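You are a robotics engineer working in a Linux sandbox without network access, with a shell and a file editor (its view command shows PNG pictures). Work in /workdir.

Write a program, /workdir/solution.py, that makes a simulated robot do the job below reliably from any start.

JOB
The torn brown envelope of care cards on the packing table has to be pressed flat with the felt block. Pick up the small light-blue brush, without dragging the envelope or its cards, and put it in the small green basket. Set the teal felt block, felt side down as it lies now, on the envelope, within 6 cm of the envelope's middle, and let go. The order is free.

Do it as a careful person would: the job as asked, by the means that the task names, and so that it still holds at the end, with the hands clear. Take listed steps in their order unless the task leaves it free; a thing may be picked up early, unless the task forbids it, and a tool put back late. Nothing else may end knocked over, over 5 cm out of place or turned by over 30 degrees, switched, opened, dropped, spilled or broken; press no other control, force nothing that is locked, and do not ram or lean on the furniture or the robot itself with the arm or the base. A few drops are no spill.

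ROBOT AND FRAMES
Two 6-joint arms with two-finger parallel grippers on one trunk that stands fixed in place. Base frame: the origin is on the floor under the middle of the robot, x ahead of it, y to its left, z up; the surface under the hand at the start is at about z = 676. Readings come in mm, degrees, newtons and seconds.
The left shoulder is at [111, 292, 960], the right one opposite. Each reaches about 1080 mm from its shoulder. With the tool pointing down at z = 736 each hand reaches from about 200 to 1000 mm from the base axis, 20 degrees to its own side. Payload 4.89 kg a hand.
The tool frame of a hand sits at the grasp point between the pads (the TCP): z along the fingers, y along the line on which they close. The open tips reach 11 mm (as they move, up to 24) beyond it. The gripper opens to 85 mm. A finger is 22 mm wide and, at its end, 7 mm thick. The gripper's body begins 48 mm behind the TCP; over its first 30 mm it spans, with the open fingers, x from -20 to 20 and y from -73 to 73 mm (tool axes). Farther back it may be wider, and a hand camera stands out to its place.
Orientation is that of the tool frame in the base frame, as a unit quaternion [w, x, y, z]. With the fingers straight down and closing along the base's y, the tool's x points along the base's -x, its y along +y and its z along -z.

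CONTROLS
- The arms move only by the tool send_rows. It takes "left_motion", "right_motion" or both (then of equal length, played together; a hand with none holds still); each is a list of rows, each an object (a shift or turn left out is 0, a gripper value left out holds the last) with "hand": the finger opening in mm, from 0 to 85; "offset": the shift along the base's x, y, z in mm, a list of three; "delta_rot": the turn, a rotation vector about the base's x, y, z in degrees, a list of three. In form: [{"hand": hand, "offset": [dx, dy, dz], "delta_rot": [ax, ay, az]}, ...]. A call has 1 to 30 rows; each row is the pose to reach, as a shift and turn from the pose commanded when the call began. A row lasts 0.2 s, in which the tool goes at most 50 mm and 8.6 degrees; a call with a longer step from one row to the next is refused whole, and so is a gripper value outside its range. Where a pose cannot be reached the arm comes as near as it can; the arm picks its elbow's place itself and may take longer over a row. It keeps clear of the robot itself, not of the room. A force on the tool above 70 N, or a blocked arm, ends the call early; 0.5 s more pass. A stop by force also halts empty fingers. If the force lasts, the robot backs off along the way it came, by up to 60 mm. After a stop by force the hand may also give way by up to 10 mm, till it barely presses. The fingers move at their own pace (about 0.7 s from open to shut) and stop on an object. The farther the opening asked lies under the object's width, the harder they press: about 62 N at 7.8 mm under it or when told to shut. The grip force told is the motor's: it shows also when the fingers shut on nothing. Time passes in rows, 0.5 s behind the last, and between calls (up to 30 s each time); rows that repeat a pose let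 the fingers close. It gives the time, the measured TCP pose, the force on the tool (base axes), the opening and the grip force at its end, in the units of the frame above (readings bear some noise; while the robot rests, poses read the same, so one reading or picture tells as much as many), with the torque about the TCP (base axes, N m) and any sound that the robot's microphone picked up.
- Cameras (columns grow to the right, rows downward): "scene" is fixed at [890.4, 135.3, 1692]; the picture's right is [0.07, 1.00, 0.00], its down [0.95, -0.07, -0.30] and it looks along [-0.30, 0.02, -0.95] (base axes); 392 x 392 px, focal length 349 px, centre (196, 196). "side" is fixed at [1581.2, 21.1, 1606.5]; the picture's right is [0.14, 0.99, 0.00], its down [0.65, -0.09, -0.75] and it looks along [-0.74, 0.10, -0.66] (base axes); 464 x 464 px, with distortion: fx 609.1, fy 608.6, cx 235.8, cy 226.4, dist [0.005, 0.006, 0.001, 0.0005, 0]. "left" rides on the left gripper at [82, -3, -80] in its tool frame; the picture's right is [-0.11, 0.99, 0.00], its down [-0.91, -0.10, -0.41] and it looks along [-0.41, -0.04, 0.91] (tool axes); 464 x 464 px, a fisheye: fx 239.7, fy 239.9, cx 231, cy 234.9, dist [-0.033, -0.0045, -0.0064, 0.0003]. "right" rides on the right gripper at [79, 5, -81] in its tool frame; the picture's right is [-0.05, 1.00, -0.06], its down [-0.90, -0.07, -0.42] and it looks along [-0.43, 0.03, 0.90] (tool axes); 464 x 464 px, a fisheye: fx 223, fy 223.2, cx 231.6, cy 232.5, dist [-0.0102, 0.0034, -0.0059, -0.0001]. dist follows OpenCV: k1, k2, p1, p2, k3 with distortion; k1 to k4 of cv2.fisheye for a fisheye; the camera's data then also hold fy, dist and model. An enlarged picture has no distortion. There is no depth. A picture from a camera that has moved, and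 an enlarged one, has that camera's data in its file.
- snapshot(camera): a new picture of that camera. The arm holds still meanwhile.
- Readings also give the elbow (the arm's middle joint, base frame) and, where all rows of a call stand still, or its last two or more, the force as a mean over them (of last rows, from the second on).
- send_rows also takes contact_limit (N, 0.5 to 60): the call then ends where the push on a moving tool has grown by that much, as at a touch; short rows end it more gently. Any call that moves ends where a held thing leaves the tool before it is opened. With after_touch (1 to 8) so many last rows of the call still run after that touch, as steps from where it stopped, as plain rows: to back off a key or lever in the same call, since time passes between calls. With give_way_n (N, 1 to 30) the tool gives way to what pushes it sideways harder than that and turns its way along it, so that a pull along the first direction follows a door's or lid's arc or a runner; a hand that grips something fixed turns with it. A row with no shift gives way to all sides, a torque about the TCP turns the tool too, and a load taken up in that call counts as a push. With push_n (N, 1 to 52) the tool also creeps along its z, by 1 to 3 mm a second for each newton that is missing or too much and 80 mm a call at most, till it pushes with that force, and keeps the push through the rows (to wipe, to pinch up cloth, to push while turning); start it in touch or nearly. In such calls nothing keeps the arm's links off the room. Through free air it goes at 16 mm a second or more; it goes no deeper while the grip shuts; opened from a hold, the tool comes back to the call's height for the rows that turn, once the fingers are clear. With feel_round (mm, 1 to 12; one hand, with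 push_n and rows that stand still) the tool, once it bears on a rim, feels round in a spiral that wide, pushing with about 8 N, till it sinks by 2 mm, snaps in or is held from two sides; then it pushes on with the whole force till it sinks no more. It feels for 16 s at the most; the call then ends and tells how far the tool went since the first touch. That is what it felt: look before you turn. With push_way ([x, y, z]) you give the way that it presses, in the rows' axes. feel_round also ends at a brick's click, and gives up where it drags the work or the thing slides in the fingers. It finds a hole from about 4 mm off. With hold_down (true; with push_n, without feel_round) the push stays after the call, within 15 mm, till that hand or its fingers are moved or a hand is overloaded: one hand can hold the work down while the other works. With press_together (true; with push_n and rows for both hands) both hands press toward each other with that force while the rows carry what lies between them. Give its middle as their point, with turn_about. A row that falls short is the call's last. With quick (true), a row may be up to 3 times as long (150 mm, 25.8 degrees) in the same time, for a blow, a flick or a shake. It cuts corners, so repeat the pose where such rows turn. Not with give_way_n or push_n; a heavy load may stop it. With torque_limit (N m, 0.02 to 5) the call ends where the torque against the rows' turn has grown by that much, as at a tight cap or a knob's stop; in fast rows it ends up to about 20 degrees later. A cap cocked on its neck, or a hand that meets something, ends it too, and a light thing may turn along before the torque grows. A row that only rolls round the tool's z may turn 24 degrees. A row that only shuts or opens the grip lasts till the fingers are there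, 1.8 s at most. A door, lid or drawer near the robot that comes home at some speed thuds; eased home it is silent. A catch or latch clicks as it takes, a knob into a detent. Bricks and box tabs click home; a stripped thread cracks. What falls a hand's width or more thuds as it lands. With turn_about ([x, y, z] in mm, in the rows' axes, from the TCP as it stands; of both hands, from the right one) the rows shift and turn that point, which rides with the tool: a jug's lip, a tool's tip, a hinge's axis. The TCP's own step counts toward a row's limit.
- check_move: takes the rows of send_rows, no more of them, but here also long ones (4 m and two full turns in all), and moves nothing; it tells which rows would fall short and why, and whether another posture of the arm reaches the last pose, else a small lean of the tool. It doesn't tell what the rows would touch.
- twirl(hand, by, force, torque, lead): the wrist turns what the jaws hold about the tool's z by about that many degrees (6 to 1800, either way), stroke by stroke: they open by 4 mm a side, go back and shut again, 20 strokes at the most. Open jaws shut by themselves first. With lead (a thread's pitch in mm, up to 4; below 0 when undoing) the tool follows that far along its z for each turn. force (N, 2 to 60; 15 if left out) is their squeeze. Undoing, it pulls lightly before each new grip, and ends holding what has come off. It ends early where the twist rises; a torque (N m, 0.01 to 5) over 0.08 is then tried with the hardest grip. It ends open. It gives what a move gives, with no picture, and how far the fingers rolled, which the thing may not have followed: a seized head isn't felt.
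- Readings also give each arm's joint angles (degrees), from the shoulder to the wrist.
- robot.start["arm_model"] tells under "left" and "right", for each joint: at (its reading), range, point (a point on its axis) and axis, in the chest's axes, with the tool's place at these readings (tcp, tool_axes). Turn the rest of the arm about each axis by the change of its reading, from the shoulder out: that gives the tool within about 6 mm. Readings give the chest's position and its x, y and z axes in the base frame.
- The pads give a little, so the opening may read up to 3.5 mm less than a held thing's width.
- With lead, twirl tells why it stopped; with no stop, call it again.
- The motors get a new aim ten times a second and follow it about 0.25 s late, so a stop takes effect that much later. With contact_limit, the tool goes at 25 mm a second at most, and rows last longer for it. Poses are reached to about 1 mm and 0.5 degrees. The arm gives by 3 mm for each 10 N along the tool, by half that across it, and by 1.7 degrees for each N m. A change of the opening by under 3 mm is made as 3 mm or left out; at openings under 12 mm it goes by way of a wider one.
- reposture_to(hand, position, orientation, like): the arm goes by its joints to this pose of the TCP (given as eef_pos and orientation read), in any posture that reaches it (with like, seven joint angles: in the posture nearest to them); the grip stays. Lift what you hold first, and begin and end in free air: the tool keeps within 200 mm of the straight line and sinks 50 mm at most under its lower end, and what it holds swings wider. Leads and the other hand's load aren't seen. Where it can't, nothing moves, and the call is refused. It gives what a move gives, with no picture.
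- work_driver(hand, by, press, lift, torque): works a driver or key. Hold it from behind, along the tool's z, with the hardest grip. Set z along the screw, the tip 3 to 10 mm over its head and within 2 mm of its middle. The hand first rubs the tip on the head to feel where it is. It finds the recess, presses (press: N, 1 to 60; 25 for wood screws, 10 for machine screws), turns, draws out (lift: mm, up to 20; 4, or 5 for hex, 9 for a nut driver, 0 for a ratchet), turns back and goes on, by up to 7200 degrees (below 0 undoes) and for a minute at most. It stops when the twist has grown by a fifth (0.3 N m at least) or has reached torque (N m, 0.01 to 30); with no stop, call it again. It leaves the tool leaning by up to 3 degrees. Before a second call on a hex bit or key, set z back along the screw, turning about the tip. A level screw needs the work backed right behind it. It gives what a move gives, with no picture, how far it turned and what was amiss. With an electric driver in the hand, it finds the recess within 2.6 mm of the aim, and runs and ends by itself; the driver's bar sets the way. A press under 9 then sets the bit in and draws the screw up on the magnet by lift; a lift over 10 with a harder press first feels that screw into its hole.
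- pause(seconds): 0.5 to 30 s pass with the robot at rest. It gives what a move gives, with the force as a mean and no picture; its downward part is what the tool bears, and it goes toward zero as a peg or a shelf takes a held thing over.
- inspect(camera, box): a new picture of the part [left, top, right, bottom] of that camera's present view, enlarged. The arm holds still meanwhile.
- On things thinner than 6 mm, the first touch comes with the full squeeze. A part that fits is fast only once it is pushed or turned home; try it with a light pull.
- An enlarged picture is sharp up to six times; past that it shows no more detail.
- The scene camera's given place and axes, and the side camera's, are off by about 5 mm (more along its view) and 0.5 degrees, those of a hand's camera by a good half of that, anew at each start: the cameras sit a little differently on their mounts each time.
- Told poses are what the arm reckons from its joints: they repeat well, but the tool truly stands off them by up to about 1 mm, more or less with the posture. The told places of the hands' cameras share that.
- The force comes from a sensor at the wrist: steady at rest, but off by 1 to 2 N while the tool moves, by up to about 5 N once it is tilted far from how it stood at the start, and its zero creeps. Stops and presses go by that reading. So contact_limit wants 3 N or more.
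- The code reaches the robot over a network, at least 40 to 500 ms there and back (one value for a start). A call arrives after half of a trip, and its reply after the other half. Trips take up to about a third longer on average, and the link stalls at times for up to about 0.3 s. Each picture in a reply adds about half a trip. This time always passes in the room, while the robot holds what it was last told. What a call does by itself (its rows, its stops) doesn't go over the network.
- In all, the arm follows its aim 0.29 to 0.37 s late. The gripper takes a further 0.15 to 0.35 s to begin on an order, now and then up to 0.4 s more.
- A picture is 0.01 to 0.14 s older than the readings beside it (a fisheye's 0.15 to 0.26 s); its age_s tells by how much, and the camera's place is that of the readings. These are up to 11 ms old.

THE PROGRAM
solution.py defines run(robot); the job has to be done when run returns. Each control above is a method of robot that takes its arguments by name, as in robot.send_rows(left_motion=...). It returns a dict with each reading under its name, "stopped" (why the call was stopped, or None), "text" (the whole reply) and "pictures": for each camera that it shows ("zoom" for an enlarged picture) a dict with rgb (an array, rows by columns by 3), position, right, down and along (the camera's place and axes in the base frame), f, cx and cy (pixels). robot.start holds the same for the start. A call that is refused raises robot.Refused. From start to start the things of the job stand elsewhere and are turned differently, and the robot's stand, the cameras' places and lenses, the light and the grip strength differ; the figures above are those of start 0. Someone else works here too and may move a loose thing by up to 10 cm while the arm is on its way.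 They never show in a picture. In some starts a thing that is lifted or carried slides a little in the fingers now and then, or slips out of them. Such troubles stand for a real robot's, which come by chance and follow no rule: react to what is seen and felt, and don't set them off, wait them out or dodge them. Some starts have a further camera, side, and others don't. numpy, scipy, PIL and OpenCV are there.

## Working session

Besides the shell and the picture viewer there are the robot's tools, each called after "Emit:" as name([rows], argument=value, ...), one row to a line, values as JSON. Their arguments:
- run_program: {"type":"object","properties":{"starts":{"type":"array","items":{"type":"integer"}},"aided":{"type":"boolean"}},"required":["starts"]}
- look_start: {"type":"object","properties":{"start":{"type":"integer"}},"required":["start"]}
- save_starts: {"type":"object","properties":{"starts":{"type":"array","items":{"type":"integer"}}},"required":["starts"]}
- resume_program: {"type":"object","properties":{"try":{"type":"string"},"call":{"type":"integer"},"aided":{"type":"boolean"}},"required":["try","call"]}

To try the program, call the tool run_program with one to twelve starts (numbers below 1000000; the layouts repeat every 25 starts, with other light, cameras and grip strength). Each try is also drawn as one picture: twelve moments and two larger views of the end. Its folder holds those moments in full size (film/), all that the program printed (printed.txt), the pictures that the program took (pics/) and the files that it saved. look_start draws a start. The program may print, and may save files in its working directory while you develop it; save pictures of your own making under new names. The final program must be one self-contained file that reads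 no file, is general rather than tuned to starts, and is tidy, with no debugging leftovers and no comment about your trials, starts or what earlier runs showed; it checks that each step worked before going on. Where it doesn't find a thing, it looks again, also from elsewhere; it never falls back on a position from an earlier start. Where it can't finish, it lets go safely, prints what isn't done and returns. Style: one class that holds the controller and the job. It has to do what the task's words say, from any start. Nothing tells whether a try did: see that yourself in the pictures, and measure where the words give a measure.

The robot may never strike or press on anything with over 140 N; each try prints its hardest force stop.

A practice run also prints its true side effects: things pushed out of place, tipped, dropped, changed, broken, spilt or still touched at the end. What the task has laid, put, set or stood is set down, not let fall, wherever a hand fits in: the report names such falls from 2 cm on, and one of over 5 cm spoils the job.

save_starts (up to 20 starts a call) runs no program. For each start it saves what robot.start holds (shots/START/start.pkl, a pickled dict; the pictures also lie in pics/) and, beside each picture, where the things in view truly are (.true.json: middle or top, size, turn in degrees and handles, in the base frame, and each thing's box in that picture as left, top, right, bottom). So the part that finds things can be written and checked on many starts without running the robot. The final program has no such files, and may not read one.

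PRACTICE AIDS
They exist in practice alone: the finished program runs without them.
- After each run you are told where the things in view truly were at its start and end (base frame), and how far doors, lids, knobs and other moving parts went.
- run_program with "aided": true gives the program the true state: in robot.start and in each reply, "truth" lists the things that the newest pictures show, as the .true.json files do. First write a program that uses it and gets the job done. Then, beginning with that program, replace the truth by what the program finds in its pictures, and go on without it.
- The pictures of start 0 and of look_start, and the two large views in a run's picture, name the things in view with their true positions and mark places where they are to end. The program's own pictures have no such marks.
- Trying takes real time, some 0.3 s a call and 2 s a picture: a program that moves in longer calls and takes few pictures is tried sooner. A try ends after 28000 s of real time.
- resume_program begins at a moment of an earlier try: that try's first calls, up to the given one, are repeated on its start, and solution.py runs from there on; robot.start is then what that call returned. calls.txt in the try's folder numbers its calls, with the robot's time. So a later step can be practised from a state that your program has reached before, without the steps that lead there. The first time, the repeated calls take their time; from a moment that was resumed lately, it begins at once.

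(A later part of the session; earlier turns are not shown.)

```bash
        return min(40.0, float((obstacles.query(balls[:, :3], distance_upper_bound=100)[0] - balls[:, 3]).min()))

    def load_balls(self, place, frame):
        """Balls that fill the held thing when the tool is at that pose."""
        if not self.load:
            return np.zeros((0, 4))
        balls = balls_of(self.load.thing)
        return np.c_[place + (balls[:, :3] - self.load.place) @ self.load.frame @ frame.T, balls[:, 3]]

    def route(self, place, frame):
        """The lowest way to a pose that is clear of the things on the table, else the clearest one."""
        obstacles = self.obstacles(without=self.load and self.load.thing.kind)
        start, end, best = self.pose(), (place, frame), None
        detours = (0, 70, -70, 140, -140) if self.load else (0,)
        margin = 16 if self.load else 25
        for rise, aside in sorted(itertools.product((0, 30, 60, 100, 150, 220), detours),
                                  key=lambda choice: 5 * choice[0] + abs(choice[1])):
            up, over = (start[0] + rise * UP, start[1]), (place + max(0, start[0][2] + rise - place[2]) * UP, frame)
            if start[0][2] - place[2] > 150 > rise:
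                over = (place + (rise + 60) * UP, frame)
                up = start
            across = self.way(up, over, STRIDE)
            if aside:
                middle = across[len(across) // 2]
                middle = (middle[0] + aside * unit(np.cross(UP, place - start[0] + 1e-3)), middle[1])
                across = self.way(up, middle, STRIDE) + self.way(middle, over, STRIDE)
            room = min(self.gap(obstacles, np.r_[self.arm_balls(self.hand, *pose, self.opening() if self.load else OPEN),
                                                 self.load_balls(*pose)]) for pose in across)
            room -= 100 * any(not self.posture(self.hand, *pose).possible for pose in across[3:])
            if best is None or room > best[0] + 2:
                best = (room, up, across, over)
            if room >= margin:
                break
        _, up, poses, over = best
        if up[0][2] > start[0][2]:
            poses = self.way(start, up, STRIDE) + poses
        if over[0][2] > place[2]:
            poses = poses + self.way(over, end, STRIDE)
        return poses

    def travel(self, place, frame, opening=None):
        return self.follow(self.route(place, frame), opening)

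    def in_reach(self, poses):
        """Ask the robot, which also minds its own body, whether the hand can go through the poses."""
        picked = [poses[i] for i in np.linspace(0, len(poses) - 1, min(len(poses), 16)).round().astype(int)]
        reply = self.robot.check_move(**{self.hand + '_motion': self.rows(self.pose(), picked)})
        return 'fall short' not in reply['text']

    def park(self):
        """Take the hand at work up to its own side, open and with its camera on the table."""
        place = np.array([480, np.copysign(330, self.arms[self.hand].base[1]), self.table + 400])
        if np.linalg.norm(self.pose()[0] - place) > 40:
            self.travel(place, tool_frame(0), OPEN)

    def engage(self, hand):
        """Make this the hand at work, with the other one out of its way."""
        if hand != self.hand:
            self.hand = HANDS[1 - HANDS.index(hand)]
            self.park()
            self.hand = hand

    # ------------------------------------------------------------ looking

    def view_of(self, camera, picture, masked=True):
        """A view in which the robot and its load are left out, and a hand camera's mount error is undone."""
        if camera in HANDS:
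            error = self.pose(camera)[1] @ self.arms[camera].camera_error
            picture = {**picture, 'position': picture['position'] - error}
        balls = [self.arm_balls(hand, *self.pose(hand), self.opening(hand)) for hand in HANDS]
        if self.load:
            balls.append(self.load_balls(*self.pose()))
        return make_view(picture, np.vstack(balls) if masked else ())

    def look(self, camera=None, masked=True):
        camera = camera or self.hand
        return self.view_of(camera, self.robot.snapshot(camera=camera)['pictures'][camera], masked)

    def enlarged(self, places):
        """Enlarged views of these places from the fixed cameras."""
        views = []
        for camera, place in itertools.product(self.fixed_cameras, places):
            whole = self.robot.start['pictures'][camera]
            pixel, inside = project(whole, place)
            size = min(whole['rgb'].shape[:2])
            half = int(min(230 * whole['f'] / np.linalg.norm(place - whole['position']), size / 2))
            if inside:
                column, row = (int(value) for value in np.clip(pixel, half, size - half))
                reply = self.robot.inspect(camera=camera, box=[column - half, row - half, column + half, row + half])
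                views.append(self.view_of(camera, reply['pictures']['zoom']))
        return views

    def find(self, name, views, near=None, leniency=0.0):
        """Look for a thing in the views, round near or all over the table, and note it if it is there."""
        kind, known = KINDS[name], self.things.get(name)
        middle = np.array([*(WORK_MIDDLE if near is None else near[:2]), self.table])
        scales = [self.scales[name]] if name in self.scales else [0.9, 1.0, 1.1]
        best, least = None, kind.least - leniency
        for view in views:
            starts = guesses(name, view, middle, WORK_HALF if near is None else 170, scales)
            if known and near is not None:
                starts.append(known)
            for start, roll in itertools.product(starts, kind.rolls):
                foot = np.r_[start.at[:2], self.support(start.at) if name in CARRIED else self.table]
                thing = fit(changed(start, at=foot, roll=roll), view, 3 if name in self.scales else 4)
                thing.score = thing.quality * np.sqrt(thing.shown) - 0.03 * bool(roll)
                if near is None and any(other.kind == name and apart(other.at, thing.at) < 30 for other in self.mistaken):
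                    thing.score -= 0.2
                if thing.score > least:
                    best, least = thing, thing.score
        if best:
            self.things[name] = best
        return best

    def track(self, name, view, leniency=0.0):
        """Find a thing near its last place in a hand camera's view, which also settles its size."""
        thing = self.find(name, [view], self.things[name].at, leniency) if name in self.things else None
        if thing and thing.shown > 0.85 and thing.score > KINDS[name].least + 0.05 and not thing.roll:
            self.scales.setdefault(name, thing.scale)
        return thing

    def support(self, place):
        """The height of what a thing at that place lies on."""
        basket, envelope = self.things.get('basket'), self.things.get('envelope')
        if basket and within(place, basket, BASKET_FLOOR):
            return self.table + BASKET_FLOOR[2] * basket.scale
        return self.table + PAPER * bool(envelope and within(place, envelope, ENVELOPE + 40))

    def look_over(self, place):
        """Bring a hand camera over a place, or as near as it gets, and return its view."""
        options = []
        for hand, yaw, lean, short in itertools.product(HANDS, range(0, 360, 30), (0, -25), (0, 80, 160)):
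            arm, frame = self.arms[hand], tool_frame(yaw, lean)
            eye = np.r_[place[:2] - short * unit((place - arm.base)[:2]), self.table + 310]
            pose = (eye - frame @ arm.camera, frame)
            posture = self.posture(hand, *pose)
            if posture.possible and abs(posture.roll) < 160:
                swing = abs(posture.roll - self.posture(hand, *self.pose(hand)).roll)
                options.append((short - lean + 0.2 * swing + 100 * (hand != self.hand), hand, pose))
        if not options:
            return []
        _, hand, pose = min(options, key=lambda option: option[0])
        self.engage(hand)
        self.travel(*pose, OPEN)
        return [self.look()]

    def vantages(self, name, last):
        """Sets of views in which to seek a thing, from the cheapest to a sweep of the whole table."""
        spots = [np.array([WORK_MIDDLE[0] + x, WORK_MIDDLE[1] + y, self.table])
                 for x in (-190, 170) for y in (0, 300, -300)]
        if last is not None:
            yield self.enlarged([last])
            yield self.look_over(last)
        yield [self.look(camera) for camera in (*self.fixed_cameras, *HANDS)]
        for self.hand in sorted(HANDS, key=lambda hand: hand == self.hand):
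            self.park()
        yield self.enlarged(spots) if name == 'brush' else [self.look(camera) for camera in self.fixed_cameras]
        for spot in spots:
            yield self.look_over(spot)

    def search(self, name, hint=None):
        """Find a thing whose place is not known, looking from more and more places."""
        last = self.things.pop(name, None)
        seen = []
        for views in self.vantages(name, last.at if hint is None and last else hint):
            seen += views
            if self.find(name, views):
                return
        if not self.find(name, seen, leniency=0.17):
            raise RuntimeError(f'the {name} is nowhere to be seen')

    # ------------------------------------------------------------ getting to know the place

    def survey(self):
        """Find the table's rough height, the pillows and the four things of the job."""
        views = [self.view_of(*item) for item in self.robot.start['pictures'].items()]
        self.table, match = table_height(views)
        if match < 0.22:
            for self.hand in HANDS:
                self.rise(60)
            self.hand = None
            views += [self.look(camera) for camera in (*self.fixed_cameras, *HANDS)]
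            self.table, match = table_height(views)
            if match < 0.12:
                raise RuntimeError('the table is not recognised')
        self.pillows = pillow_points(views, self.table)
        for name in ('basket', 'envelope', 'block'):
            if not self.find(name, views):
                self.search(name)
        self.search('brush', self.things['envelope'].at)

    def calibrate_camera(self):
        """Measure the hand camera's mount error on the shut fingertips, with the tool upright."""
        arm, (place, frame) = self.arms[self.hand], self.pose()
        tips = SimpleNamespace(kind='fingertips', at=place + tip_reach(0) * frame[:, 2], scale=1.0, roll=0,
                               yaw=np.degrees(np.arctan2(frame[1, 0], frame[0, 0])))
        seen = fit(tips, self.look(masked=False), 2)
        if seen.quality > arm.camera_trust and apart(seen.at, tips.at) < 10:
            arm.camera_error = arm.camera_error + (seen.at - tips.at) @ frame
            arm.camera_trust = seen.quality

    def bare_spot(self, tried):
        """A place of free table between the basket and the envelope that the upright hand can touch."""
        envelope, obstacles, frame = self.things['envelope'], self.obstacles(), tool_frame(0)
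        middle = (self.things['basket'].at + envelope.at) / 2
        options = []
        for x, y in itertools.product(range(-150, 31, 30), range(-60, 181, 30)):
            place = np.array([middle[0] + x, middle[1] + y, self.table + tip_reach(0)])
            if not within(place, envelope, ENVELOPE + 100) and all(apart(place, old) > 50 for old in tried):
                room = self.gap(obstacles, self.arm_balls(self.hand, place, frame, 0) + [0, 0, 0, 20])
                options.append((0.1 * np.hypot(x, y) - room + self.strain(self.hand, place, frame), place))
        return min(options, key=lambda option: option[0])[1], frame

    def touch_table(self):
        """Get the table's exact height with a light touch of the shut fingers."""
        tried = []
        for _ in range(5):
            place, frame = self.bare_spot(tried)
            tried.append(place)
            if not self.travel(place + 90 * UP, frame, 0):
                continue
            self.calibrate_camera()
            view = self.look()
            for name in ('basket', 'block'):
                self.find(name, [view], place)
            if self.gap(self.obstacles(), self.arm_balls(self.hand, place, frame, 0)) < 8:
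                continue
            met = self.feel_down(place - 35 * UP, frame, 60) and self.bears(place - 35 * UP, frame)
            height = self.pose()[0][2] - tip_reach(0)
            self.rise(100)
            if met and height < self.table + 24:
                for thing in self.things.values():
                    thing.at[2] += height - self.table
                self.table = height
                return
        raise RuntimeError('the table could not be felt')

    def bears(self, place, frame):
        """After a touch, sink on toward the pose to tell a firm support from a false alarm."""
        for _ in range(4):
            before = self.pose()[0][2]
            if not self.feel_down(place, frame, 60):
                return False
            if before - self.pose()[0][2] < 1.5:
                break
        return True

    # ------------------------------------------------------------ planning

    @staticmethod
    def cheapest(options, extra, count=1):
        """The best options once extra(option), which is slow to reckon, is added to their costs."""
        ranked = []
        for option in sorted(options, key=lambda option: option.cost):
            if option.cost == np.inf or (len(ranked) >= count and option.cost >= ranked[count - 1].cost):
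                break
            option.cost += extra(option)
            if option.cost < np.inf:
                ranked = sorted(ranked + [option], key=lambda option: option.cost)
        return ranked[:count]

    @staticmethod
    def crowding(room):
        """A cost for having so little room."""
        return 2 * max(0, 10 - room) + 10 * max(0, 2 - room)

    def grasps(self, thing, hands, count):
        """The best ways to take a thing, leaning the tool only as far as the reach asks for."""
        if thing.kind == 'block':
            width, low, twists, leans = BLOCK[1] * thing.scale, 5, (0,), range(-40, 41, 10)
        elif thing.roll:
            width, low, leans = HEAD * thing.scale, 4, range(-50, 51, 5)
            twists = range(-40, 41, 10) if thing.roll == 180 else (0,)
        elif GRIP_TUFT:
            width, low, twists, leans = TUFT * thing.scale, 17 * thing.scale + 2.5, range(-60, 61, 10), range(-50, 51, 5)
        else:
            width, low, twists, leans = HEAD * thing.scale, 3, range(-40, 41, 10), range(-50, 51, 5)
        options = []
        for hand, flip, twist, lean in itertools.product(hands, (0, 180), twists, leans):
            frame = tool_frame(thing.yaw + flip + twist, lean)
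            # The pads' lower corner stays at the height low, and their axis meets the thing's 8 mm from the tips.
            tips = thing.at + 8 * frame[:, 2]
            tips[2] = thing.at[2] + low + 10 * abs(frame[2, 0])
            place = tips - tip_reach(width) * frame[:, 2]
            swing = abs(self.posture(hand, place, frame).roll - self.now[hand + '_joint angles'][6])
            cost = abs(lean) + 0.5 * max(lean, 0) + 0.4 * abs(twist) + 0.03 * swing + self.strain(hand, place, frame)
            cost += 25 * (self.hand not in (None, hand)) + 15 * (thing.kind == 'brush' and not flip)
            options += [SimpleNamespace(thing=thing, hand=hand, place=place, frame=frame, width=width,
                                        opening=min(width + spare, OPEN), cost=cost + (30 - spare) / 2)
                        for spare in (30, 14)]
        obstacles, onward = self.obstacles(without=thing.kind), {}

        def extra(grasp):
            balls = self.arm_balls(grasp.hand, grasp.place, grasp.frame, grasp.opening)
            bulky = balls[balls[:, 3] > 15]
            grasp.room = min(self.gap(obstacles, balls), (bulky[:, 2] - bulky[:, 3]).min() - self.table - 15)
            key = (grasp.hand, grasp.frame.tobytes())
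            if key not in onward:
                onward[key] = self.placing(grasp)
            return self.crowding(grasp.room) + (onward[key].cost if onward[key] else np.inf)

        return self.cheapest(options, extra, count)

    def placing(self, grasp):
        """The best tool pose at which a thing, so held, rests in its goal; None if there is none."""
        thing, goal = grasp.thing, self.things[GOALS[grasp.thing.kind]]
        rests = []
        if thing.kind == 'brush':
            for flip, skew, shift in itertools.product((0, 180), (0, 15, -15, 30, -30), (0, 5, 10, 15, 20)):
                yaw = goal.yaw + flip + skew
                head = goal.at + (shift - (HANDLE - HEAD / 2) / 2 * thing.scale) * turn(UP, yaw)[:, 0]
                rests.append((head, yaw, 0.1 * abs(skew) + 0.2 * shift))
        else:
            inward = unit((self.arms[grasp.hand].base - goal.at) * [1, 1, 0])
            for yaw, short in itertools.product(range(0, 360, 15), (10, 22, 34)):
                rests.append((goal.at + short * inward, goal.yaw + yaw, short - 10 + 0.05 * abs(wrap(yaw, 90))))
        options, held_at = [], self.posture(grasp.hand, grasp.place, grasp.frame).roll
        for at, yaw, cost in rests:
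            rest = changed(thing, at=np.r_[at[:2], self.support(goal.at)], yaw=yaw)
            spin = turn(UP, yaw - thing.yaw)
            place, frame = rest.at + spin @ (grasp.place - thing.at), spin @ grasp.frame
            cost += self.strain(grasp.hand, place, frame)
            if cost < np.inf:
                roll = self.now[grasp.hand + '_joint angles'][6] if self.load else held_at
                cost += 0.03 * abs(self.posture(grasp.hand, place, frame).roll - roll)
                options.append(SimpleNamespace(thing=rest, place=place, frame=frame, cost=cost))
        obstacles = self.obstacles(without=thing.kind) if options else None

        def extra(option):
            balls = self.arm_balls(grasp.hand, option.place, option.frame, grasp.width + LET_GO)
            return self.crowding(self.gap(obstacles, np.r_[balls, balls_of(option.thing)]))

        return next(iter(self.cheapest(options, extra)), None)

    # ------------------------------------------------------------ taking and putting

    def approach(self, name):
        """Bring an open hand over the thing, ready to take it; true if it got there."""
        for grasp in self.grasps(self.things[name], HANDS, 1) + [
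                grasp for hand in HANDS for grasp in self.grasps(self.things[name], [hand], 1)]:
            self.engage(grasp.hand)
            poses = self.route(grasp.place + HOVER * UP, grasp.frame)
            if self.in_reach(poses + [(grasp.place, grasp.frame)]):
                return self.follow(poses, OPEN)
        raise RuntimeError(f'the {name} is out of reach')

    def sight(self, name):
        """Look at the thing and what is round it from where the hand is; None if it isn't seen."""
        view = self.look()
        for other in ('basket', 'envelope', *CARRIED):
            if other != name and other in self.things and apart(self.things[other].at, view['position']) < 260:
                self.track(other, view, -0.08)
        return self.track(name, view, 0.15)

    def holding(self):
        return self.now[self.hand + '_grasp_force'] > 4 and self.opening() > self.load.squeezed + 1.5

    def take(self, name):
        """Pick the thing up, looking again at every stage; true if it is in the hand."""
        if not self.approach(name):
            return False
        for _ in range(4):
            thing = self.sight(name)
            if not thing:
                self.mistaken.append(self.things[name])
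                self.search(name)
                return False
            grasp = next(iter(self.grasps(thing, [self.hand], 1)), None)
            if not grasp:
                return False
            place, frame = self.pose()
            if apart(place, grasp.place) < 30 and np.trace(frame.T @ grasp.frame) > 2.9:
                break
            if not self.travel(grasp.place + HOVER * UP, grasp.frame):
                return False
        else:
            return False
        if not self.follow(self.way(self.pose(), (grasp.place + 60 * UP, grasp.frame), 15), grasp.opening):
            return False
        met = self.feel_down(grasp.place, grasp.frame, 4)
        still = self.track(name, self.look(), 0.2)
        if not still or apart(still.at, thing.at) > 7 or (met and self.pose()[0][2] > grasp.place[2] + 8):
            self.rise(HOVER)
            return False
        if met:
            self.rise(6, CREEP)
        self.grip(grasp.width - SQUEEZE)
        grasp.place, grasp.frame = self.pose()
        grasp.squeezed, self.load = grasp.width - SQUEEZE, grasp
        if self.holding():
            grasp.width = self.opening()
            self.rise(LIFT, 8)
        if not self.holding():
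            self.let_go()
            return False
        return True

    def let_go(self):
        """Open the fingers a little, draw the hand up and open it wide."""
        self.load = None
        self.grip(self.opening() + LET_GO)
        self.rise(max(40, self.table + 160 - self.pose()[0][2]))
        self.grip(OPEN)

    def put(self, name):
        """Carry the held thing to its goal and lower it till it is borne; true if it rests there, still held."""
        goal = GOALS[name]
        for _ in range(5):
            plan = self.placing(self.load)
            if not plan or not self.holding():
                return False
            hover = BASKET[2] * self.things[goal].scale + 26 if goal == 'basket' else LIFT
            if not self.travel(plan.place + hover * UP, plan.frame):
                continue
            before = self.things[goal]
            if not self.track(goal, self.look(), 0.1) and not self.find(goal, self.enlarged([before.at]), before.at):
                return False
            plan, (place, frame) = self.placing(self.load), self.pose()
            if not plan or apart(place, plan.place) > 25 or np.trace(frame.T @ plan.frame) < 2.9:
                continue
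            if apart(place, plan.place) > 2 or np.trace(frame.T @ plan.frame) < 2.999:
                if not self.follow(self.way((place, frame), (plan.place + hover * UP, plan.frame), 15)):
                    continue
            floor = (plan.place - 10 * UP, plan.frame)
            met = self.feel_down(*floor, 28)
            if met and self.holding() and self.pose()[0][2] > plan.place[2] + 5:
                self.bears(*floor)
            if not self.holding():
                return False
            if self.pose()[0][2] < plan.place[2] + 30:
                return True
            self.rise(plan.place[2] + hover - self.pose()[0][2])
        return False

    def put_aside(self):
        """Set what is held on free table, or failing that on whatever is under it, and let go."""
        if self.holding():
            spot, _ = self.bare_spot([])
            frame = self.pose()[1]
            rest = self.load.place[2] - self.load.thing.at[2] + self.table
            if self.strain(self.hand, spot, frame) < np.inf:
                self.travel(np.r_[spot[:2], rest + LIFT], frame)
            place, frame = self.pose()
            floor = (np.r_[place[:2], rest - 10], frame)
            if self.holding() and self.feel_down(*floor, 28) and self.holding():
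                self.bears(*floor)
        self.let_go()

    def in_place(self, name):
        """Whether the thing, as last seen, lies where the job wants it."""
        thing, goal = self.things[name], self.things[GOALS[name]]
        if name == 'brush':
            return within(placed(thing, np.array([[-HEAD / 2, 0, 12], [HANDLE, 0, 7]])), goal, BASKET_FLOOR + 16)
        return not thing.roll and apart(thing.at, goal.at) < 45

    def shift(self, name):
        """Make one attempt at taking a thing to its goal, and see where it is afterwards."""
        if not self.take(name):
            return
        rested = self.put(name)
        where, lost = self.pose()[0], not self.holding()
        if rested or lost:
            self.let_go()
        else:
            self.put_aside()
            where = self.pose()[0]
        self.things[name].at = np.r_[where[:2], self.table]
        if not self.sight(name) or self.things[name].score < KINDS[name].least:
            self.search(name, np.r_[where[:2], self.table])
        if not rested and not lost:
            self.search(GOALS[name])
        if rested and self.in_place(name):
            self.done.add(name)

    def review(self):
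        """With the hand parked, see that what was done still holds."""
        self.park()
        for name in sorted(self.done):
            goal = GOALS[name]
            views = self.enlarged([self.things[goal].at])
            seen = all(self.find(each, views[:1], self.things[each].at) for each in (goal, name))
            if not (seen and self.in_place(name)):
                views = self.look_over(self.things[goal].at)
                for each in (goal, name):
                    if not self.find(each, views, self.things[each].at):
                        self.search(each)
                if not self.in_place(name):
                    self.done.discard(name)

    def work(self):
        self.survey()
        first = self.grasps(self.things['brush'], HANDS, 1)
        self.engage(first[0].hand if first else HANDS[int(self.things['brush'].at[1] < 0)])
        self.touch_table()
        attempts = dict.fromkeys(CARRIED, 8)
        while any(attempts[name] and name not in self.done for name in CARRIED):
            for name in CARRIED:
                while attempts[name] and name not in self.done:
                    attempts[name] -= 1
                    try:
                        self.shift(name)
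                    except (RuntimeError, self.robot.Refused) as trouble:
                        print(f'Trouble with the {name}: {trouble}')
                        attempts[name] //= 2
                        if self.load:
                            self.put_aside()
            self.review()

    def run(self):
        try:
            self.work()
        except (RuntimeError, self.robot.Refused) as trouble:
            print(f'Stopping: {trouble}')
        try:
            if self.load:
                self.put_aside()
            if self.hand:
                self.park()
        except self.robot.Refused as trouble:
            print(f'The hand could not be cleared: {trouble}')
        for name, task in (('brush', 'the brush in the basket'), ('block', 'the felt block on the envelope')):
            print(f"{'Done' if name in self.done else 'Not done'}: {task}.")


def run(robot):
    Job(robot).run()
E
python3 - <<'E'
t=open('p1_base.py').read()
a=t.index("# Per kind:");b=t.index("# ------")
t=t[:a]+'''PAPER = 1.5                               # the envelope's thickness under a thing

# Per kind: radius, height of its outline, turn that maps it on itself, ways to lie, grain of a fine
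# view, width of the band round its outline in which contrast counts, and least score of a sighting.
KINDS = {
    'brush': SimpleNamespace(radius=125, height=13, period=360, rolls=(0, 180, 100, -100), grain=0.8, band=6, least=0.5),
    'block': SimpleNamespace(radius=70, height=30, period=180, rolls=(0,), grain=0.8, band=8, least=0.62),
    'basket': SimpleNamespace(radius=135, height=55, period=180, rolls=(0,), grain=1.4, band=12, least=0.68),
    'envelope': SimpleNamespace(radius=175, height=1, period=180, rolls=(0,), grain=1.8, band=9, least=0.58),
    'fingertips': SimpleNamespace(radius=3, height=0, grain=0.3, band=3),
}
GOALS = {'brush': 'basket', 'block': 'envelope'}
CARRIED = tuple(GOALS)

WORK_MIDDLE, WORK_HALF = (690, 0), 480    # the square in front of the robot that the arms can serve
OPEN, SQUEEZE, LET_GO = 85, 8, 14         # finger openings: widest, under a held thing's width, over it
HOVER, LIFT = 100, 28                     # heights for looking at a thing and for carrying it
STRIDE, CREEP = 36, 5                     # lengths of a row in free air and near things
TOUCH = 4                                 # the force that counts as a touch
GRIP_TUFT = True


'''+t[b:]
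t=t.replace("177.0])\n\nPAPER","177.0])\nPAPER")
open('p1_base.py','w').write(t)
E
cat > p4_log.py <<'E'


# ======== development logging (not part of the final program)
import pickle, time, re
def log(*a): print(*a, file=open('log.txt', 'a'))
def ts(t): return None if t is None else f"{t.kind} {np.round(t.at,1).tolist()} yaw {wrap(t.yaw):.0f} roll {t.roll} sc {t.scale:.2f} q {t.quality:.2f} sh {t.shown:.2f}"
def short(v):
    if isinstance(v, np.ndarray): return np.round(v).tolist() if v.size < 5 else ''
    if isinstance(v, (str, int, float, bool, type(None), np.bool_)): return v
    return ''
class Dev(Job):
    n = 0
    def send(s, rows, **kw):
        ok = super().send(rows, **kw); r = s.now; h = s.hand
        extra = [re.sub('the force on the tool changed by.*', 'touch', l)[:150] for l in r['text'].split('\n') if not l.startswith(('left_', 'right_', 'chest', 't:', 'left joints', 'right joints'))]
        log('   ', r['t'], h, len(rows), r[h + '_eef_pos'], 'w', r[h + '_grip_width'], r[h + '_grasp_force'], *extra); return ok
    def view_of(s, camera, picture, masked=True):
        v = super().view_of(camera, picture, masked); s.n += 1; v['id'] = f'{s.n:02d}{camera}'
        pickle.dump({**{k: x for k, x in v.items() if k not in ('layers', 'rgb')}, 'png': cv2.imencode('.png', np.dstack([v['rgb'], (v['layers'][..., 3] * 255).astype(np.uint8)]))[1]}, open(f"v{v['id']}.pkl", 'wb')); return v
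    def find(s, name, views, near=None, leniency=0.0):
        t = super().find(name, views, near, leniency); log('  find', name, [v['id'] for v in views], 'far' if near is None else 'near', ts(t)); return t
    def grasps(s, thing, *a):
        t0 = time.process_time(); G = super().grasps(thing, *a)
        for g in G[:1]: log('  grasp', g.hand, 'cost %.0f room %.0f lean %.0f open %.0f camz %.0f' % (g.cost, g.room, np.degrees(np.arccos(-g.frame[2, 2])), g.opening, (g.frame @ s.arms[g.hand].camera)[2]), '%.1fs' % (time.process_time() - t0))
        return G
def wrapm(n):
    f = getattr(Job, n)
    def g(s, *a, **k):
        log('>', n, *[short(x) for x in a]); r = f(s, *a, **k); log('<', n, short(r), *(['table', s.table] if n in ('survey', 'touch_table') else []), *([s.arms[s.hand].camera_error.round(1), round(s.arms[s.hand].camera_trust, 2)] if n == 'calibrate_camera' else [])); return r
    setattr(Dev, n, g)
for n_ in 'survey touch_table calibrate_camera search take put put_aside review look_over tip_over'.split():
    if hasattr(Job, n_): wrapm(n_)
def run(robot): Dev(robot).run()
E
cat > build.sh <<'E'
cd /workdir/dev; cat p1_base.py p2_room.py p3_job.py "$@" > ../solution.py; python3 -c "import ast;ast.parse(open('/workdir/solution.py').read())"
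E
sh build.sh p4_log.py
```

```text
(no output)
```

Emit:
run_program(starts=[0,3])

```text
start 0: the program ran to its end; ended at 104 s after 47 calls; force stops 0; side effects: none; picture: runs/006_start0/film.png
truly, at the start (base frame, mm): small blue brush middle [940.0, 124.0, 694.0], turned 21.0 degrees; small green basket top [594.0, -55.0, 680.0], turned 92.0 degrees; teal felt block middle [494.0, 358.0, 692.0], turned -68.0 degrees; torn brown envelope middle [890.0, 172.0, 678.0]; bare quilted pillow middle [712.0, 546.0, 722.0]; small green basket middle [594.0, -55.0, 703.0], turned 92.0 degrees
truly, at the end (base frame, mm): small blue brush middle [595.0, -54.0, 698.0], turned 92.0 degrees; small green basket top [594.0, -55.0, 680.0], turned 92.0 degrees; teal felt block middle [896.0, 177.0, 694.0], turned -86.0 degrees; torn brown envelope middle [890.0, 172.0, 677.0]; lint roller middle [428.0, -507.0, 698.0], turned 32.0 degrees; clear tape roll middle [644.0, -490.0, 698.0], turned 60.0 degrees
truly, parts that move: tape roller turns from 0 (shut) to 360 (open) degrees: -0 at the start, -0 to -0 on the way, -0 at the end; tape drum turns from 0 (shut) to 360 (open) degrees: -0 at the start, -0 to -0 on the way, -0 at the end
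solution.py:1043: RuntimeWarning: invalid value encountered in arccos
  for g in G[:1]: log('  grasp', g.hand, 'cost %.0f room %.0f lean %.0f open %.0f camz %.0f' % (g.cost, g.room, np.degrees(np.arccos(-g.frame[2, 2])), g.opening, (g.frame @ s.arms[g.hand].camera)[2]), '%.1fs' % (time.process_time() - t0))
Done: the brush in the basket.
Done: the felt block on the envelope.

start 3: the program ran to its end; ended at 101 s after 46 calls; force stops 0; side effects: none; picture: runs/006_start3/film.png
truly, at the start (base frame, mm): small blue brush middle [1049.0, 39.0, 695.0], turned 17.0 degrees; small green basket top [694.0, -112.0, 684.0], turned 87.0 degrees; teal felt block middle [594.0, 102.0, 696.0], turned 93.0 degrees; torn brown envelope middle [1003.0, 90.0, 681.0]; bare quilted pillow middle [854.0, 474.0, 725.0]; small green basket middle [694.0, -112.0, 706.0], turned 87.0 degrees; lint roller middle [473.0, -562.0, 704.0], turned 70.0 degrees
truly, at the end (base frame, mm): small blue brush middle [701.0, -126.0, 699.0], turned -63.0 degrees; small green basket top [694.0, -112.0, 684.0], turned 87.0 degrees; teal felt block middle [1003.0, 94.0, 699.0], turned 149.0 degrees; torn brown envelope middle [1003.0, 90.0, 681.0]; lint roller middle [473.0, -562.0, 704.0], turned 70.0 degrees
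truly, parts that move: tape roller turns from 0 (shut) to 360 (open) degrees: -0 at the start, -0 to -0 on the way, -0 at the end; tape drum turns from 0 (shut) to 360 (open) degrees: -0 at the start, -0 to -0 on the way, -0 at the end
Done: the brush in the basket.
Done: the felt block on the envelope.
```

```bash
cd /workdir; cat dev/p1_base.py
```

```text
"""Put the small blue brush in the green basket and set the felt block on the envelope.

Units are mm, degrees and newtons, in the robot's base frame. A thing is a namespace with
kind, at (its middle, or the middle of the brush's head, at the height of its foot), yaw,
roll (which face is down) and scale (its size against the nominal shape).
"""
import itertools
from types import SimpleNamespace

import cv2
import numpy as np
from scipy.optimize import minimize
from scipy.spatial import cKDTree
from scipy.spatial.transform import Rotation

HANDS = ('left', 'right')
AHEAD, LEFT, UP = np.eye(3)

# Nominal sizes; the scale of each thing is measured in the pictures.
HEAD, TUFT, HANDLE = 39.0, 29.0, 103.5    # brush: head and tuft across, head's axis to handle's end
BLOCK = np.array([105.0, 38.6, 36.0])
FELT = 10.0
BASKET = np.array([187.0, 147.5, 57.5])
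BASKET_FLOOR = np.array([153.0, 115.0, 4.5])
ENVELOPE = np.array([250.0, 177.0])
PAPER = 1.5                               # the envelope's thickness under a thing

# Per kind: radius, height of its outline, turn that maps it on itself, ways to lie, grain of a fine
# view, width of the band round its outline in which contrast counts, and least score of a sighting.
KINDS = {
    'brush': SimpleNamespace(radius=125, height=13, period=360, rolls=(0, 180, 100, -100), grain=0.8, band=6, least=0.5),
    'block': SimpleNamespace(radius=70, height=30, period=180, rolls=(0,), grain=0.8, band=8, least=0.62),
    'basket': SimpleNamespace(radius=135, height=55, period=180, rolls=(0,), grain=1.4, band=12, least=0.68),
    'envelope': SimpleNamespace(radius=175, height=1, period=180, rolls=(0,), grain=1.8, band=9, least=0.58),
    'fingertips': SimpleNamespace(radius=3, height=0, grain=0.3, band=3),
}
GOALS = {'brush': 'basket', 'block': 'envelope'}
CARRIED = tuple(GOALS)

WORK_MIDDLE, WORK_HALF = (690, 0), 480    # the square in front of the robot that the arms can serve
OPEN, SQUEEZE, LET_GO = 85, 8, 14         # finger openings: widest, under a held thing's width, over it
HOVER, LIFT = 100, 28                     # heights for looking at a thing and for carrying it
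STRIDE, CREEP = 36, 5                     # lengths of a row in free air and near things
TOUCH = 4                                 # the force that counts as a touch
GRIP_TUFT = True


# ---------------------------------------------------------------- geometry

def turn(axis, angle):
    return Rotation.from_rotvec(np.radians(angle) * axis).as_matrix()


def wrap(angle, period=360):
    return (angle + period / 2) % period - period / 2


def unit(vector):
    return vector / np.linalg.norm(vector)


def apart(a, b):
    """Distance between two places, seen from above."""
    return float(np.hypot(a[0] - b[0], a[1] - b[1]))


def changed(thing, **fields):
    return SimpleNamespace(**{**vars(thing), **fields})


def tool_frame(yaw, lean=0):
    """Fingers down, leant about their closing line, with the hand camera on the side opposite yaw."""
    return turn(UP, yaw) @ turn(LEFT, -lean) @ np.diag([-1.0, 1.0, -1.0])


def tip_reach(opening):
    """How far the fingertips, which swing on an arc, reach beyond the TCP."""
    return 24.0 - 57.15 * (1 - np.sqrt(1 - (opening / 114.3 - 0.092) ** 2))


def ring(length, width, z, corner=None, count=6):
    """Points round a level rectangle with round corners; a circle if corner is left out."""
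    corner = width / 2 if corner is None else corner
    angle = (np.arange(4 * count) + 0.5) * np.pi / (2 * count)
    way = np.c_[np.cos(angle), np.sin(angle)]
    flat = np.sign(way) * [length / 2 - corner, width / 2 - corner] + corner * way
    return np.c_[flat, np.full(len(flat), z)]


def nominal_parts():
    """For each kind, the convex parts that show its colour."""
    angle = np.arange(8) * np.pi / 4
    cuts = [np.c_[np.full(8, x), y + wide * np.cos(angle), z + high * np.sin(angle)]
            for x, y, z, wide, high in ((15, -3, 9, 12.5, 7), (33, -5, 8.5, 6, 6), (58, -5.8, 8.5, 6, 6),
                                        (88, -2, 7.5, 4.7, 4.7), (97, -1, 6.5, 6, 2.5), (HANDLE, -1, 6.5, 2, 2))]
    head = np.r_[ring(32, 32, 0), ring(HEAD, HEAD, 12), ring(38, 38, 17)]
    return {
        'brush': [head] + [np.r_[a, b] for a, b in zip(cuts, cuts[1:])],
        'tuft': [np.r_[ring(TUFT, TUFT, 17), ring(TUFT, TUFT, 38)]],
        'block': [np.r_[ring(*BLOCK[:2], FELT, 3, 2), ring(*BLOCK[:2] - 2.2, BLOCK[2] - 1, 3, 2)]],
        'basket': [np.r_[ring(*BASKET_FLOOR[:2] + 4, 0, 16), ring(*BASKET[:2], BASKET[2] - 2, 24)]],
        'envelope': [ring(*ENVELOPE, 1, 1, 1)],
        'fingertips': [np.r_[ring(19, 13, 0, 0.5, 1), ring(19, 13, 37, 0.5, 1)],
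                       np.r_[ring(12, 23, 4, 0.5, 1), ring(12, 27, 37, 0.5, 1)]],
    }


PARTS = nominal_parts()


def placed(thing, points):
    """Points of a nominal shape, carried to where the thing is."""
    if thing.roll:
        pivot = UP * (HEAD if thing.kind == 'brush' else BLOCK[2]) / 2
        points = (points - pivot) @ turn(AHEAD, thing.roll).T + pivot
    cos, sin = np.cos(np.radians(thing.yaw)), np.sin(np.radians(thing.yaw))
    return thing.at + thing.scale * points @ np.array([[cos, sin, 0], [-sin, cos, 0], [0, 0, 1]])


def gripper_balls(opening, camera):
    """Balls (x, y, z, radius) in the tool frame that fill the fingers, the gripper and its camera."""
    tip, half = tip_reach(opening), opening / 2
    finger = [(x, half + 4, tip - back, 5.5) for x in (-6, 6) for back in (5, 14)]
    finger += [(x, half + 6, tip - back, 8) for x in (-4, 4) for back in (23, 34)]
    finger += [(x, half + y, tip - 46, 11) for x in (-7, 7) for y in (9, 23)]
    finger += [(x, half * 0.6 + y, tip - 66, 13) for x in (-7, 7) for y in (12, 36)]
    finger += [(0, half * 0.25 + y, -72, 22) for y in (10, 40)]
    body = [(0, 0, -100, 38), (0, 0, -140, 42), (0, 0, -190, 45), (*camera, 26), (*(camera * 0.6 - 45 * UP), 16)]
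    return np.array(finger + [(x, -y, z, r) for x, y, z, r in finger] + body)


# ---------------------------------------------------------------- pictures

def project(picture, points):
    """Pixel places of points, and which of them lie in the picture."""
    rays = points - picture['position']
    x, y, z = (rays @ picture[axis] for axis in ('right', 'down', 'along'))
    if picture.get('model') == 'fisheye':
        off = np.maximum(np.hypot(x, y), 1e-9)
        angle = np.arctan2(off, z)
        factor = angle * np.polyval([*picture['dist'][::-1], 1], angle ** 2) / off
        inside = angle < 1.0
    else:
        factor, inside = 1 / np.maximum(z, 1), z > 1
        if 'dist' in picture:
            square = np.minimum((x * x + y * y) * factor ** 2, 1)
            factor = factor * (1 + picture['dist'][0] * square + picture['dist'][1] * square ** 2)
    column = picture['f'] * x * factor + picture['cx'] - 0.5
    row = picture.get('fy', picture['f']) * y * factor + picture['cy'] - 0.5
    rows, columns = picture['rgb'].shape[:2]
    inside &= (column > 0) & (column < columns - 1) & (row > 0) & (row < rows - 1)
    return np.stack([column, row], -1).astype(np.float32), inside


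def make_view(picture, balls):
    """A picture with layers: log red/green, log blue/green, log green, and 1 where no ball hides the room."""
    free = np.ones(picture['rgb'].shape[:2], np.float32)
    circle = ring(2, 2, 0, count=3)[:, :2]
    for ball in balls:
        ray, radius = ball[:3] - picture['position'], 1.15 * ball[3] + 1
        if np.linalg.norm(ray) > 1.3 * radius and unit(ray) @ picture['along'] > 0.3:
            across = unit(np.cross(ray, picture['down']))
            rim = ball[:3] + radius * circle @ np.array([across, np.cross(unit(ray), across)])
            cv2.fillConvexPoly(free, cv2.convexHull(project(picture, rim)[0]).astype(np.int32), 0)
    red, green, blue = cv2.split(np.log(cv2.GaussianBlur(picture['rgb'].astype(np.float32), (0, 0), 0.7) + 6))
    return {**picture, 'layers': cv2.merge([red - green, blue - green, green, free])}


def level_grid(middle, half, grain):
    """A square of points on the level of middle, rows along x and columns along y."""
    steps = grain * np.arange(-int(half / grain), int(half / grain) + 1)
    return middle + steps[:, None, None] * AHEAD + steps[None, :, None] * LEFT


def from_above(view, grid):
    """The view's red, blue and light layers at the grid's points, and where they are seen."""
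    pixels, inside = project(view, grid)
    red, blue, light, free = cv2.split(cv2.remap(view['layers'], pixels, None, cv2.INTER_LINEAR))
    return red, blue, light, (inside & (free > 0.99)).astype(np.float32)


def blur(image, seen, sigma):
    return cv2.GaussianBlur(image * seen, (0, 0), sigma) / (cv2.GaussianBlur(seen, (0, 0), sigma) + 1e-4)


def ramp(value, zero, one):
    return np.clip((value - zero) / (one - zero), 0, 1)


def likeness(kind, view, grid):
    """How much each grid point looks like that kind (-1 to 1), the same against its surroundings, and what is seen."""
    red, blue, light, seen = from_above(view, grid)
    grain = grid[1, 0, 0] - grid[0, 0, 0]
    band = KINDS[kind].band / grain
    if kind == 'brush':
        cool = ramp(red - 0.4 * blue, 0.22, -0.12)
        like = cool * ramp(red + blue, -0.55, -0.3) * ramp(red - blue, -0.75, -0.5) * ramp(light, 4.0, 4.6)
    elif kind == 'block':
        teal = 0.4 * ramp(red, 0.15, 0.0) + 0.6 * ramp(red, -0.1, -0.6)
        like = teal * ramp(blue - 0.4 * red, -0.12, 0.0) * ramp(blue, 0.2, 0.08) * ramp(light, 3.4, 3.9)
    elif kind == 'basket':
        green = 0.5 * ramp(red, 0.18, 0.03) + 0.5 * ramp(red + blue, -0.05, -0.3) * ramp(red, 0.1, -0.05)
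        like = green * ramp(blue - 0.4 * red, 0.25, 0.12) * ramp(light, 5.2, 4.8)
        size = int(7 / grain) * 2 + 1
        like = cv2.morphologyEx(like * seen, cv2.MORPH_CLOSE, cv2.getStructuringElement(cv2.MORPH_ELLIPSE, (size, size)))
    elif kind == 'envelope':
        pale = np.clip(light, 3.8, None) - 2 * np.clip(red, 0.1, 0.6)
        like = ramp(pale - blur(pale, seen, 2 * band), -0.07, 0.07) * (0.5 + 0.5 * ramp(red - blue, 0.1, 0.25))
    else:
        warm, lit = np.percentile(red - blue, 75), np.percentile(light, 60)
        like = np.maximum(ramp(red - blue, 0.6 * warm, 0.6 * warm - 0.12), ramp(light, lit - 0.2, lit - 0.5))
    like = (2 * like - 1).astype(np.float32)
    return like, (like - blur(like, seen, band)) * seen, seen


def silhouette(thing, eye, grid):
    """The grid points that the thing's coloured parts cover, as seen from eye (0 to 1)."""
    grain, corner = grid[1, 0, 0] - grid[0, 0, 0], grid[0, 0]
    parts = [(placed(thing, part), 255) for part in PARTS[thing.kind]]
    if thing.kind == 'brush':
        foot, face = placed(thing, np.array([0 * UP, 17 * UP]))
        if (eye - face) @ (face - foot) > 0:
            parts.append((placed(thing, PARTS['tuft'][0]), 0))
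    fine = np.zeros((3 * len(grid), 3 * len(grid)), np.uint8)
    for points, value in parts:
        cast = eye + (points - eye) * ((eye[2] - corner[2]) / np.maximum(eye[2] - points[:, 2:], 5))
        cells = ((cast - corner)[:, 1::-1] * 3 / grain + 1) * 16
        cv2.fillConvexPoly(fine, cv2.convexHull(cells.astype(np.int32)), value, cv2.LINE_8, 4)
    return cv2.resize(fine, grid.shape[:2], interpolation=cv2.INTER_AREA).astype(np.float32) / 255


def fit(guess, view, freedom=4):
    """Adjust x, y, yaw and scale (the first so many) till the outline matches the view.

    The result tells how well it matches (quality, up to 1) and how much of it is in view (shown).
    """
    kind = KINDS[guess.kind]
    middle = placed(guess, np.array([42.0 * (guess.kind == 'brush'), 0, kind.height]))
    grid = level_grid(middle, kind.radius + 25 - apart(middle, guess.at), kind.grain)
    like, contrast, seen = likeness(guess.kind, view, grid)

    def varied(steps):
        x, y, yaw, scale = np.r_[steps, np.zeros(4 - freedom)] * [kind.band / 2, kind.band / 2, 4, 0.05]
        return changed(guess, at=guess.at + [x, y, 0], yaw=guess.yaw + yaw,
                       scale=float(np.clip(guess.scale + scale, 0.78, 1.25)))

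    best = minimize(lambda steps: -float((silhouette(varied(steps), view['position'], grid) * contrast).sum()),
                    np.zeros(freedom), method='Nelder-Mead',
                    options={'initial_simplex': np.r_[np.zeros((1, freedom)), np.eye(freedom)],
                             'xatol': 0.04, 'fatol': 2, 'maxfev': 220})
    thing = varied(best.x)
    mask = silhouette(thing, view['position'], grid)
    edge = mask - cv2.GaussianBlur(mask, (0, 0), kind.band / kind.grain)
    weight = float((np.abs(edge) * seen).sum()) + 1e-6
    return changed(thing, quality=float((edge * like * seen).sum()) / weight,
                   shown=weight / (float(np.abs(edge).sum()) + 1e-3))


def guesses(name, view, middle, half, scales, count=3):
    """The likeliest places for a thing of that kind within half of middle, which is at its foot's height."""
    kind = KINDS[name]
    grain = 2.5 * kind.grain
    grid = level_grid(middle + kind.height * UP, half + kind.radius, grain)
    contrast = likeness(name, view, grid)[1]
    patch = level_grid(kind.height * UP, kind.radius, grain)
    found = []
    for yaw, scale in itertools.product(range(0, kind.period, 9), scales):
        thing = SimpleNamespace(kind=name, at=np.zeros(3), yaw=yaw, scale=scale, roll=0)
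        match = cv2.matchTemplate(contrast, silhouette(thing, 1e5 * UP, patch), cv2.TM_CCORR)
        _, score, _, (column, row) = cv2.minMaxLoc(match)
        place = grid[row + len(patch) // 2, column + len(patch) // 2] - kind.height * UP
        found.append((score / scale, changed(thing, at=place)))
    kept = []
    for _, thing in sorted(found, key=lambda item: -item[0]):
        if len(kept) < count and all(apart(thing.at, other.at) > 0.3 * kind.radius for other in kept):
            kept.append(thing)
    return kept
```

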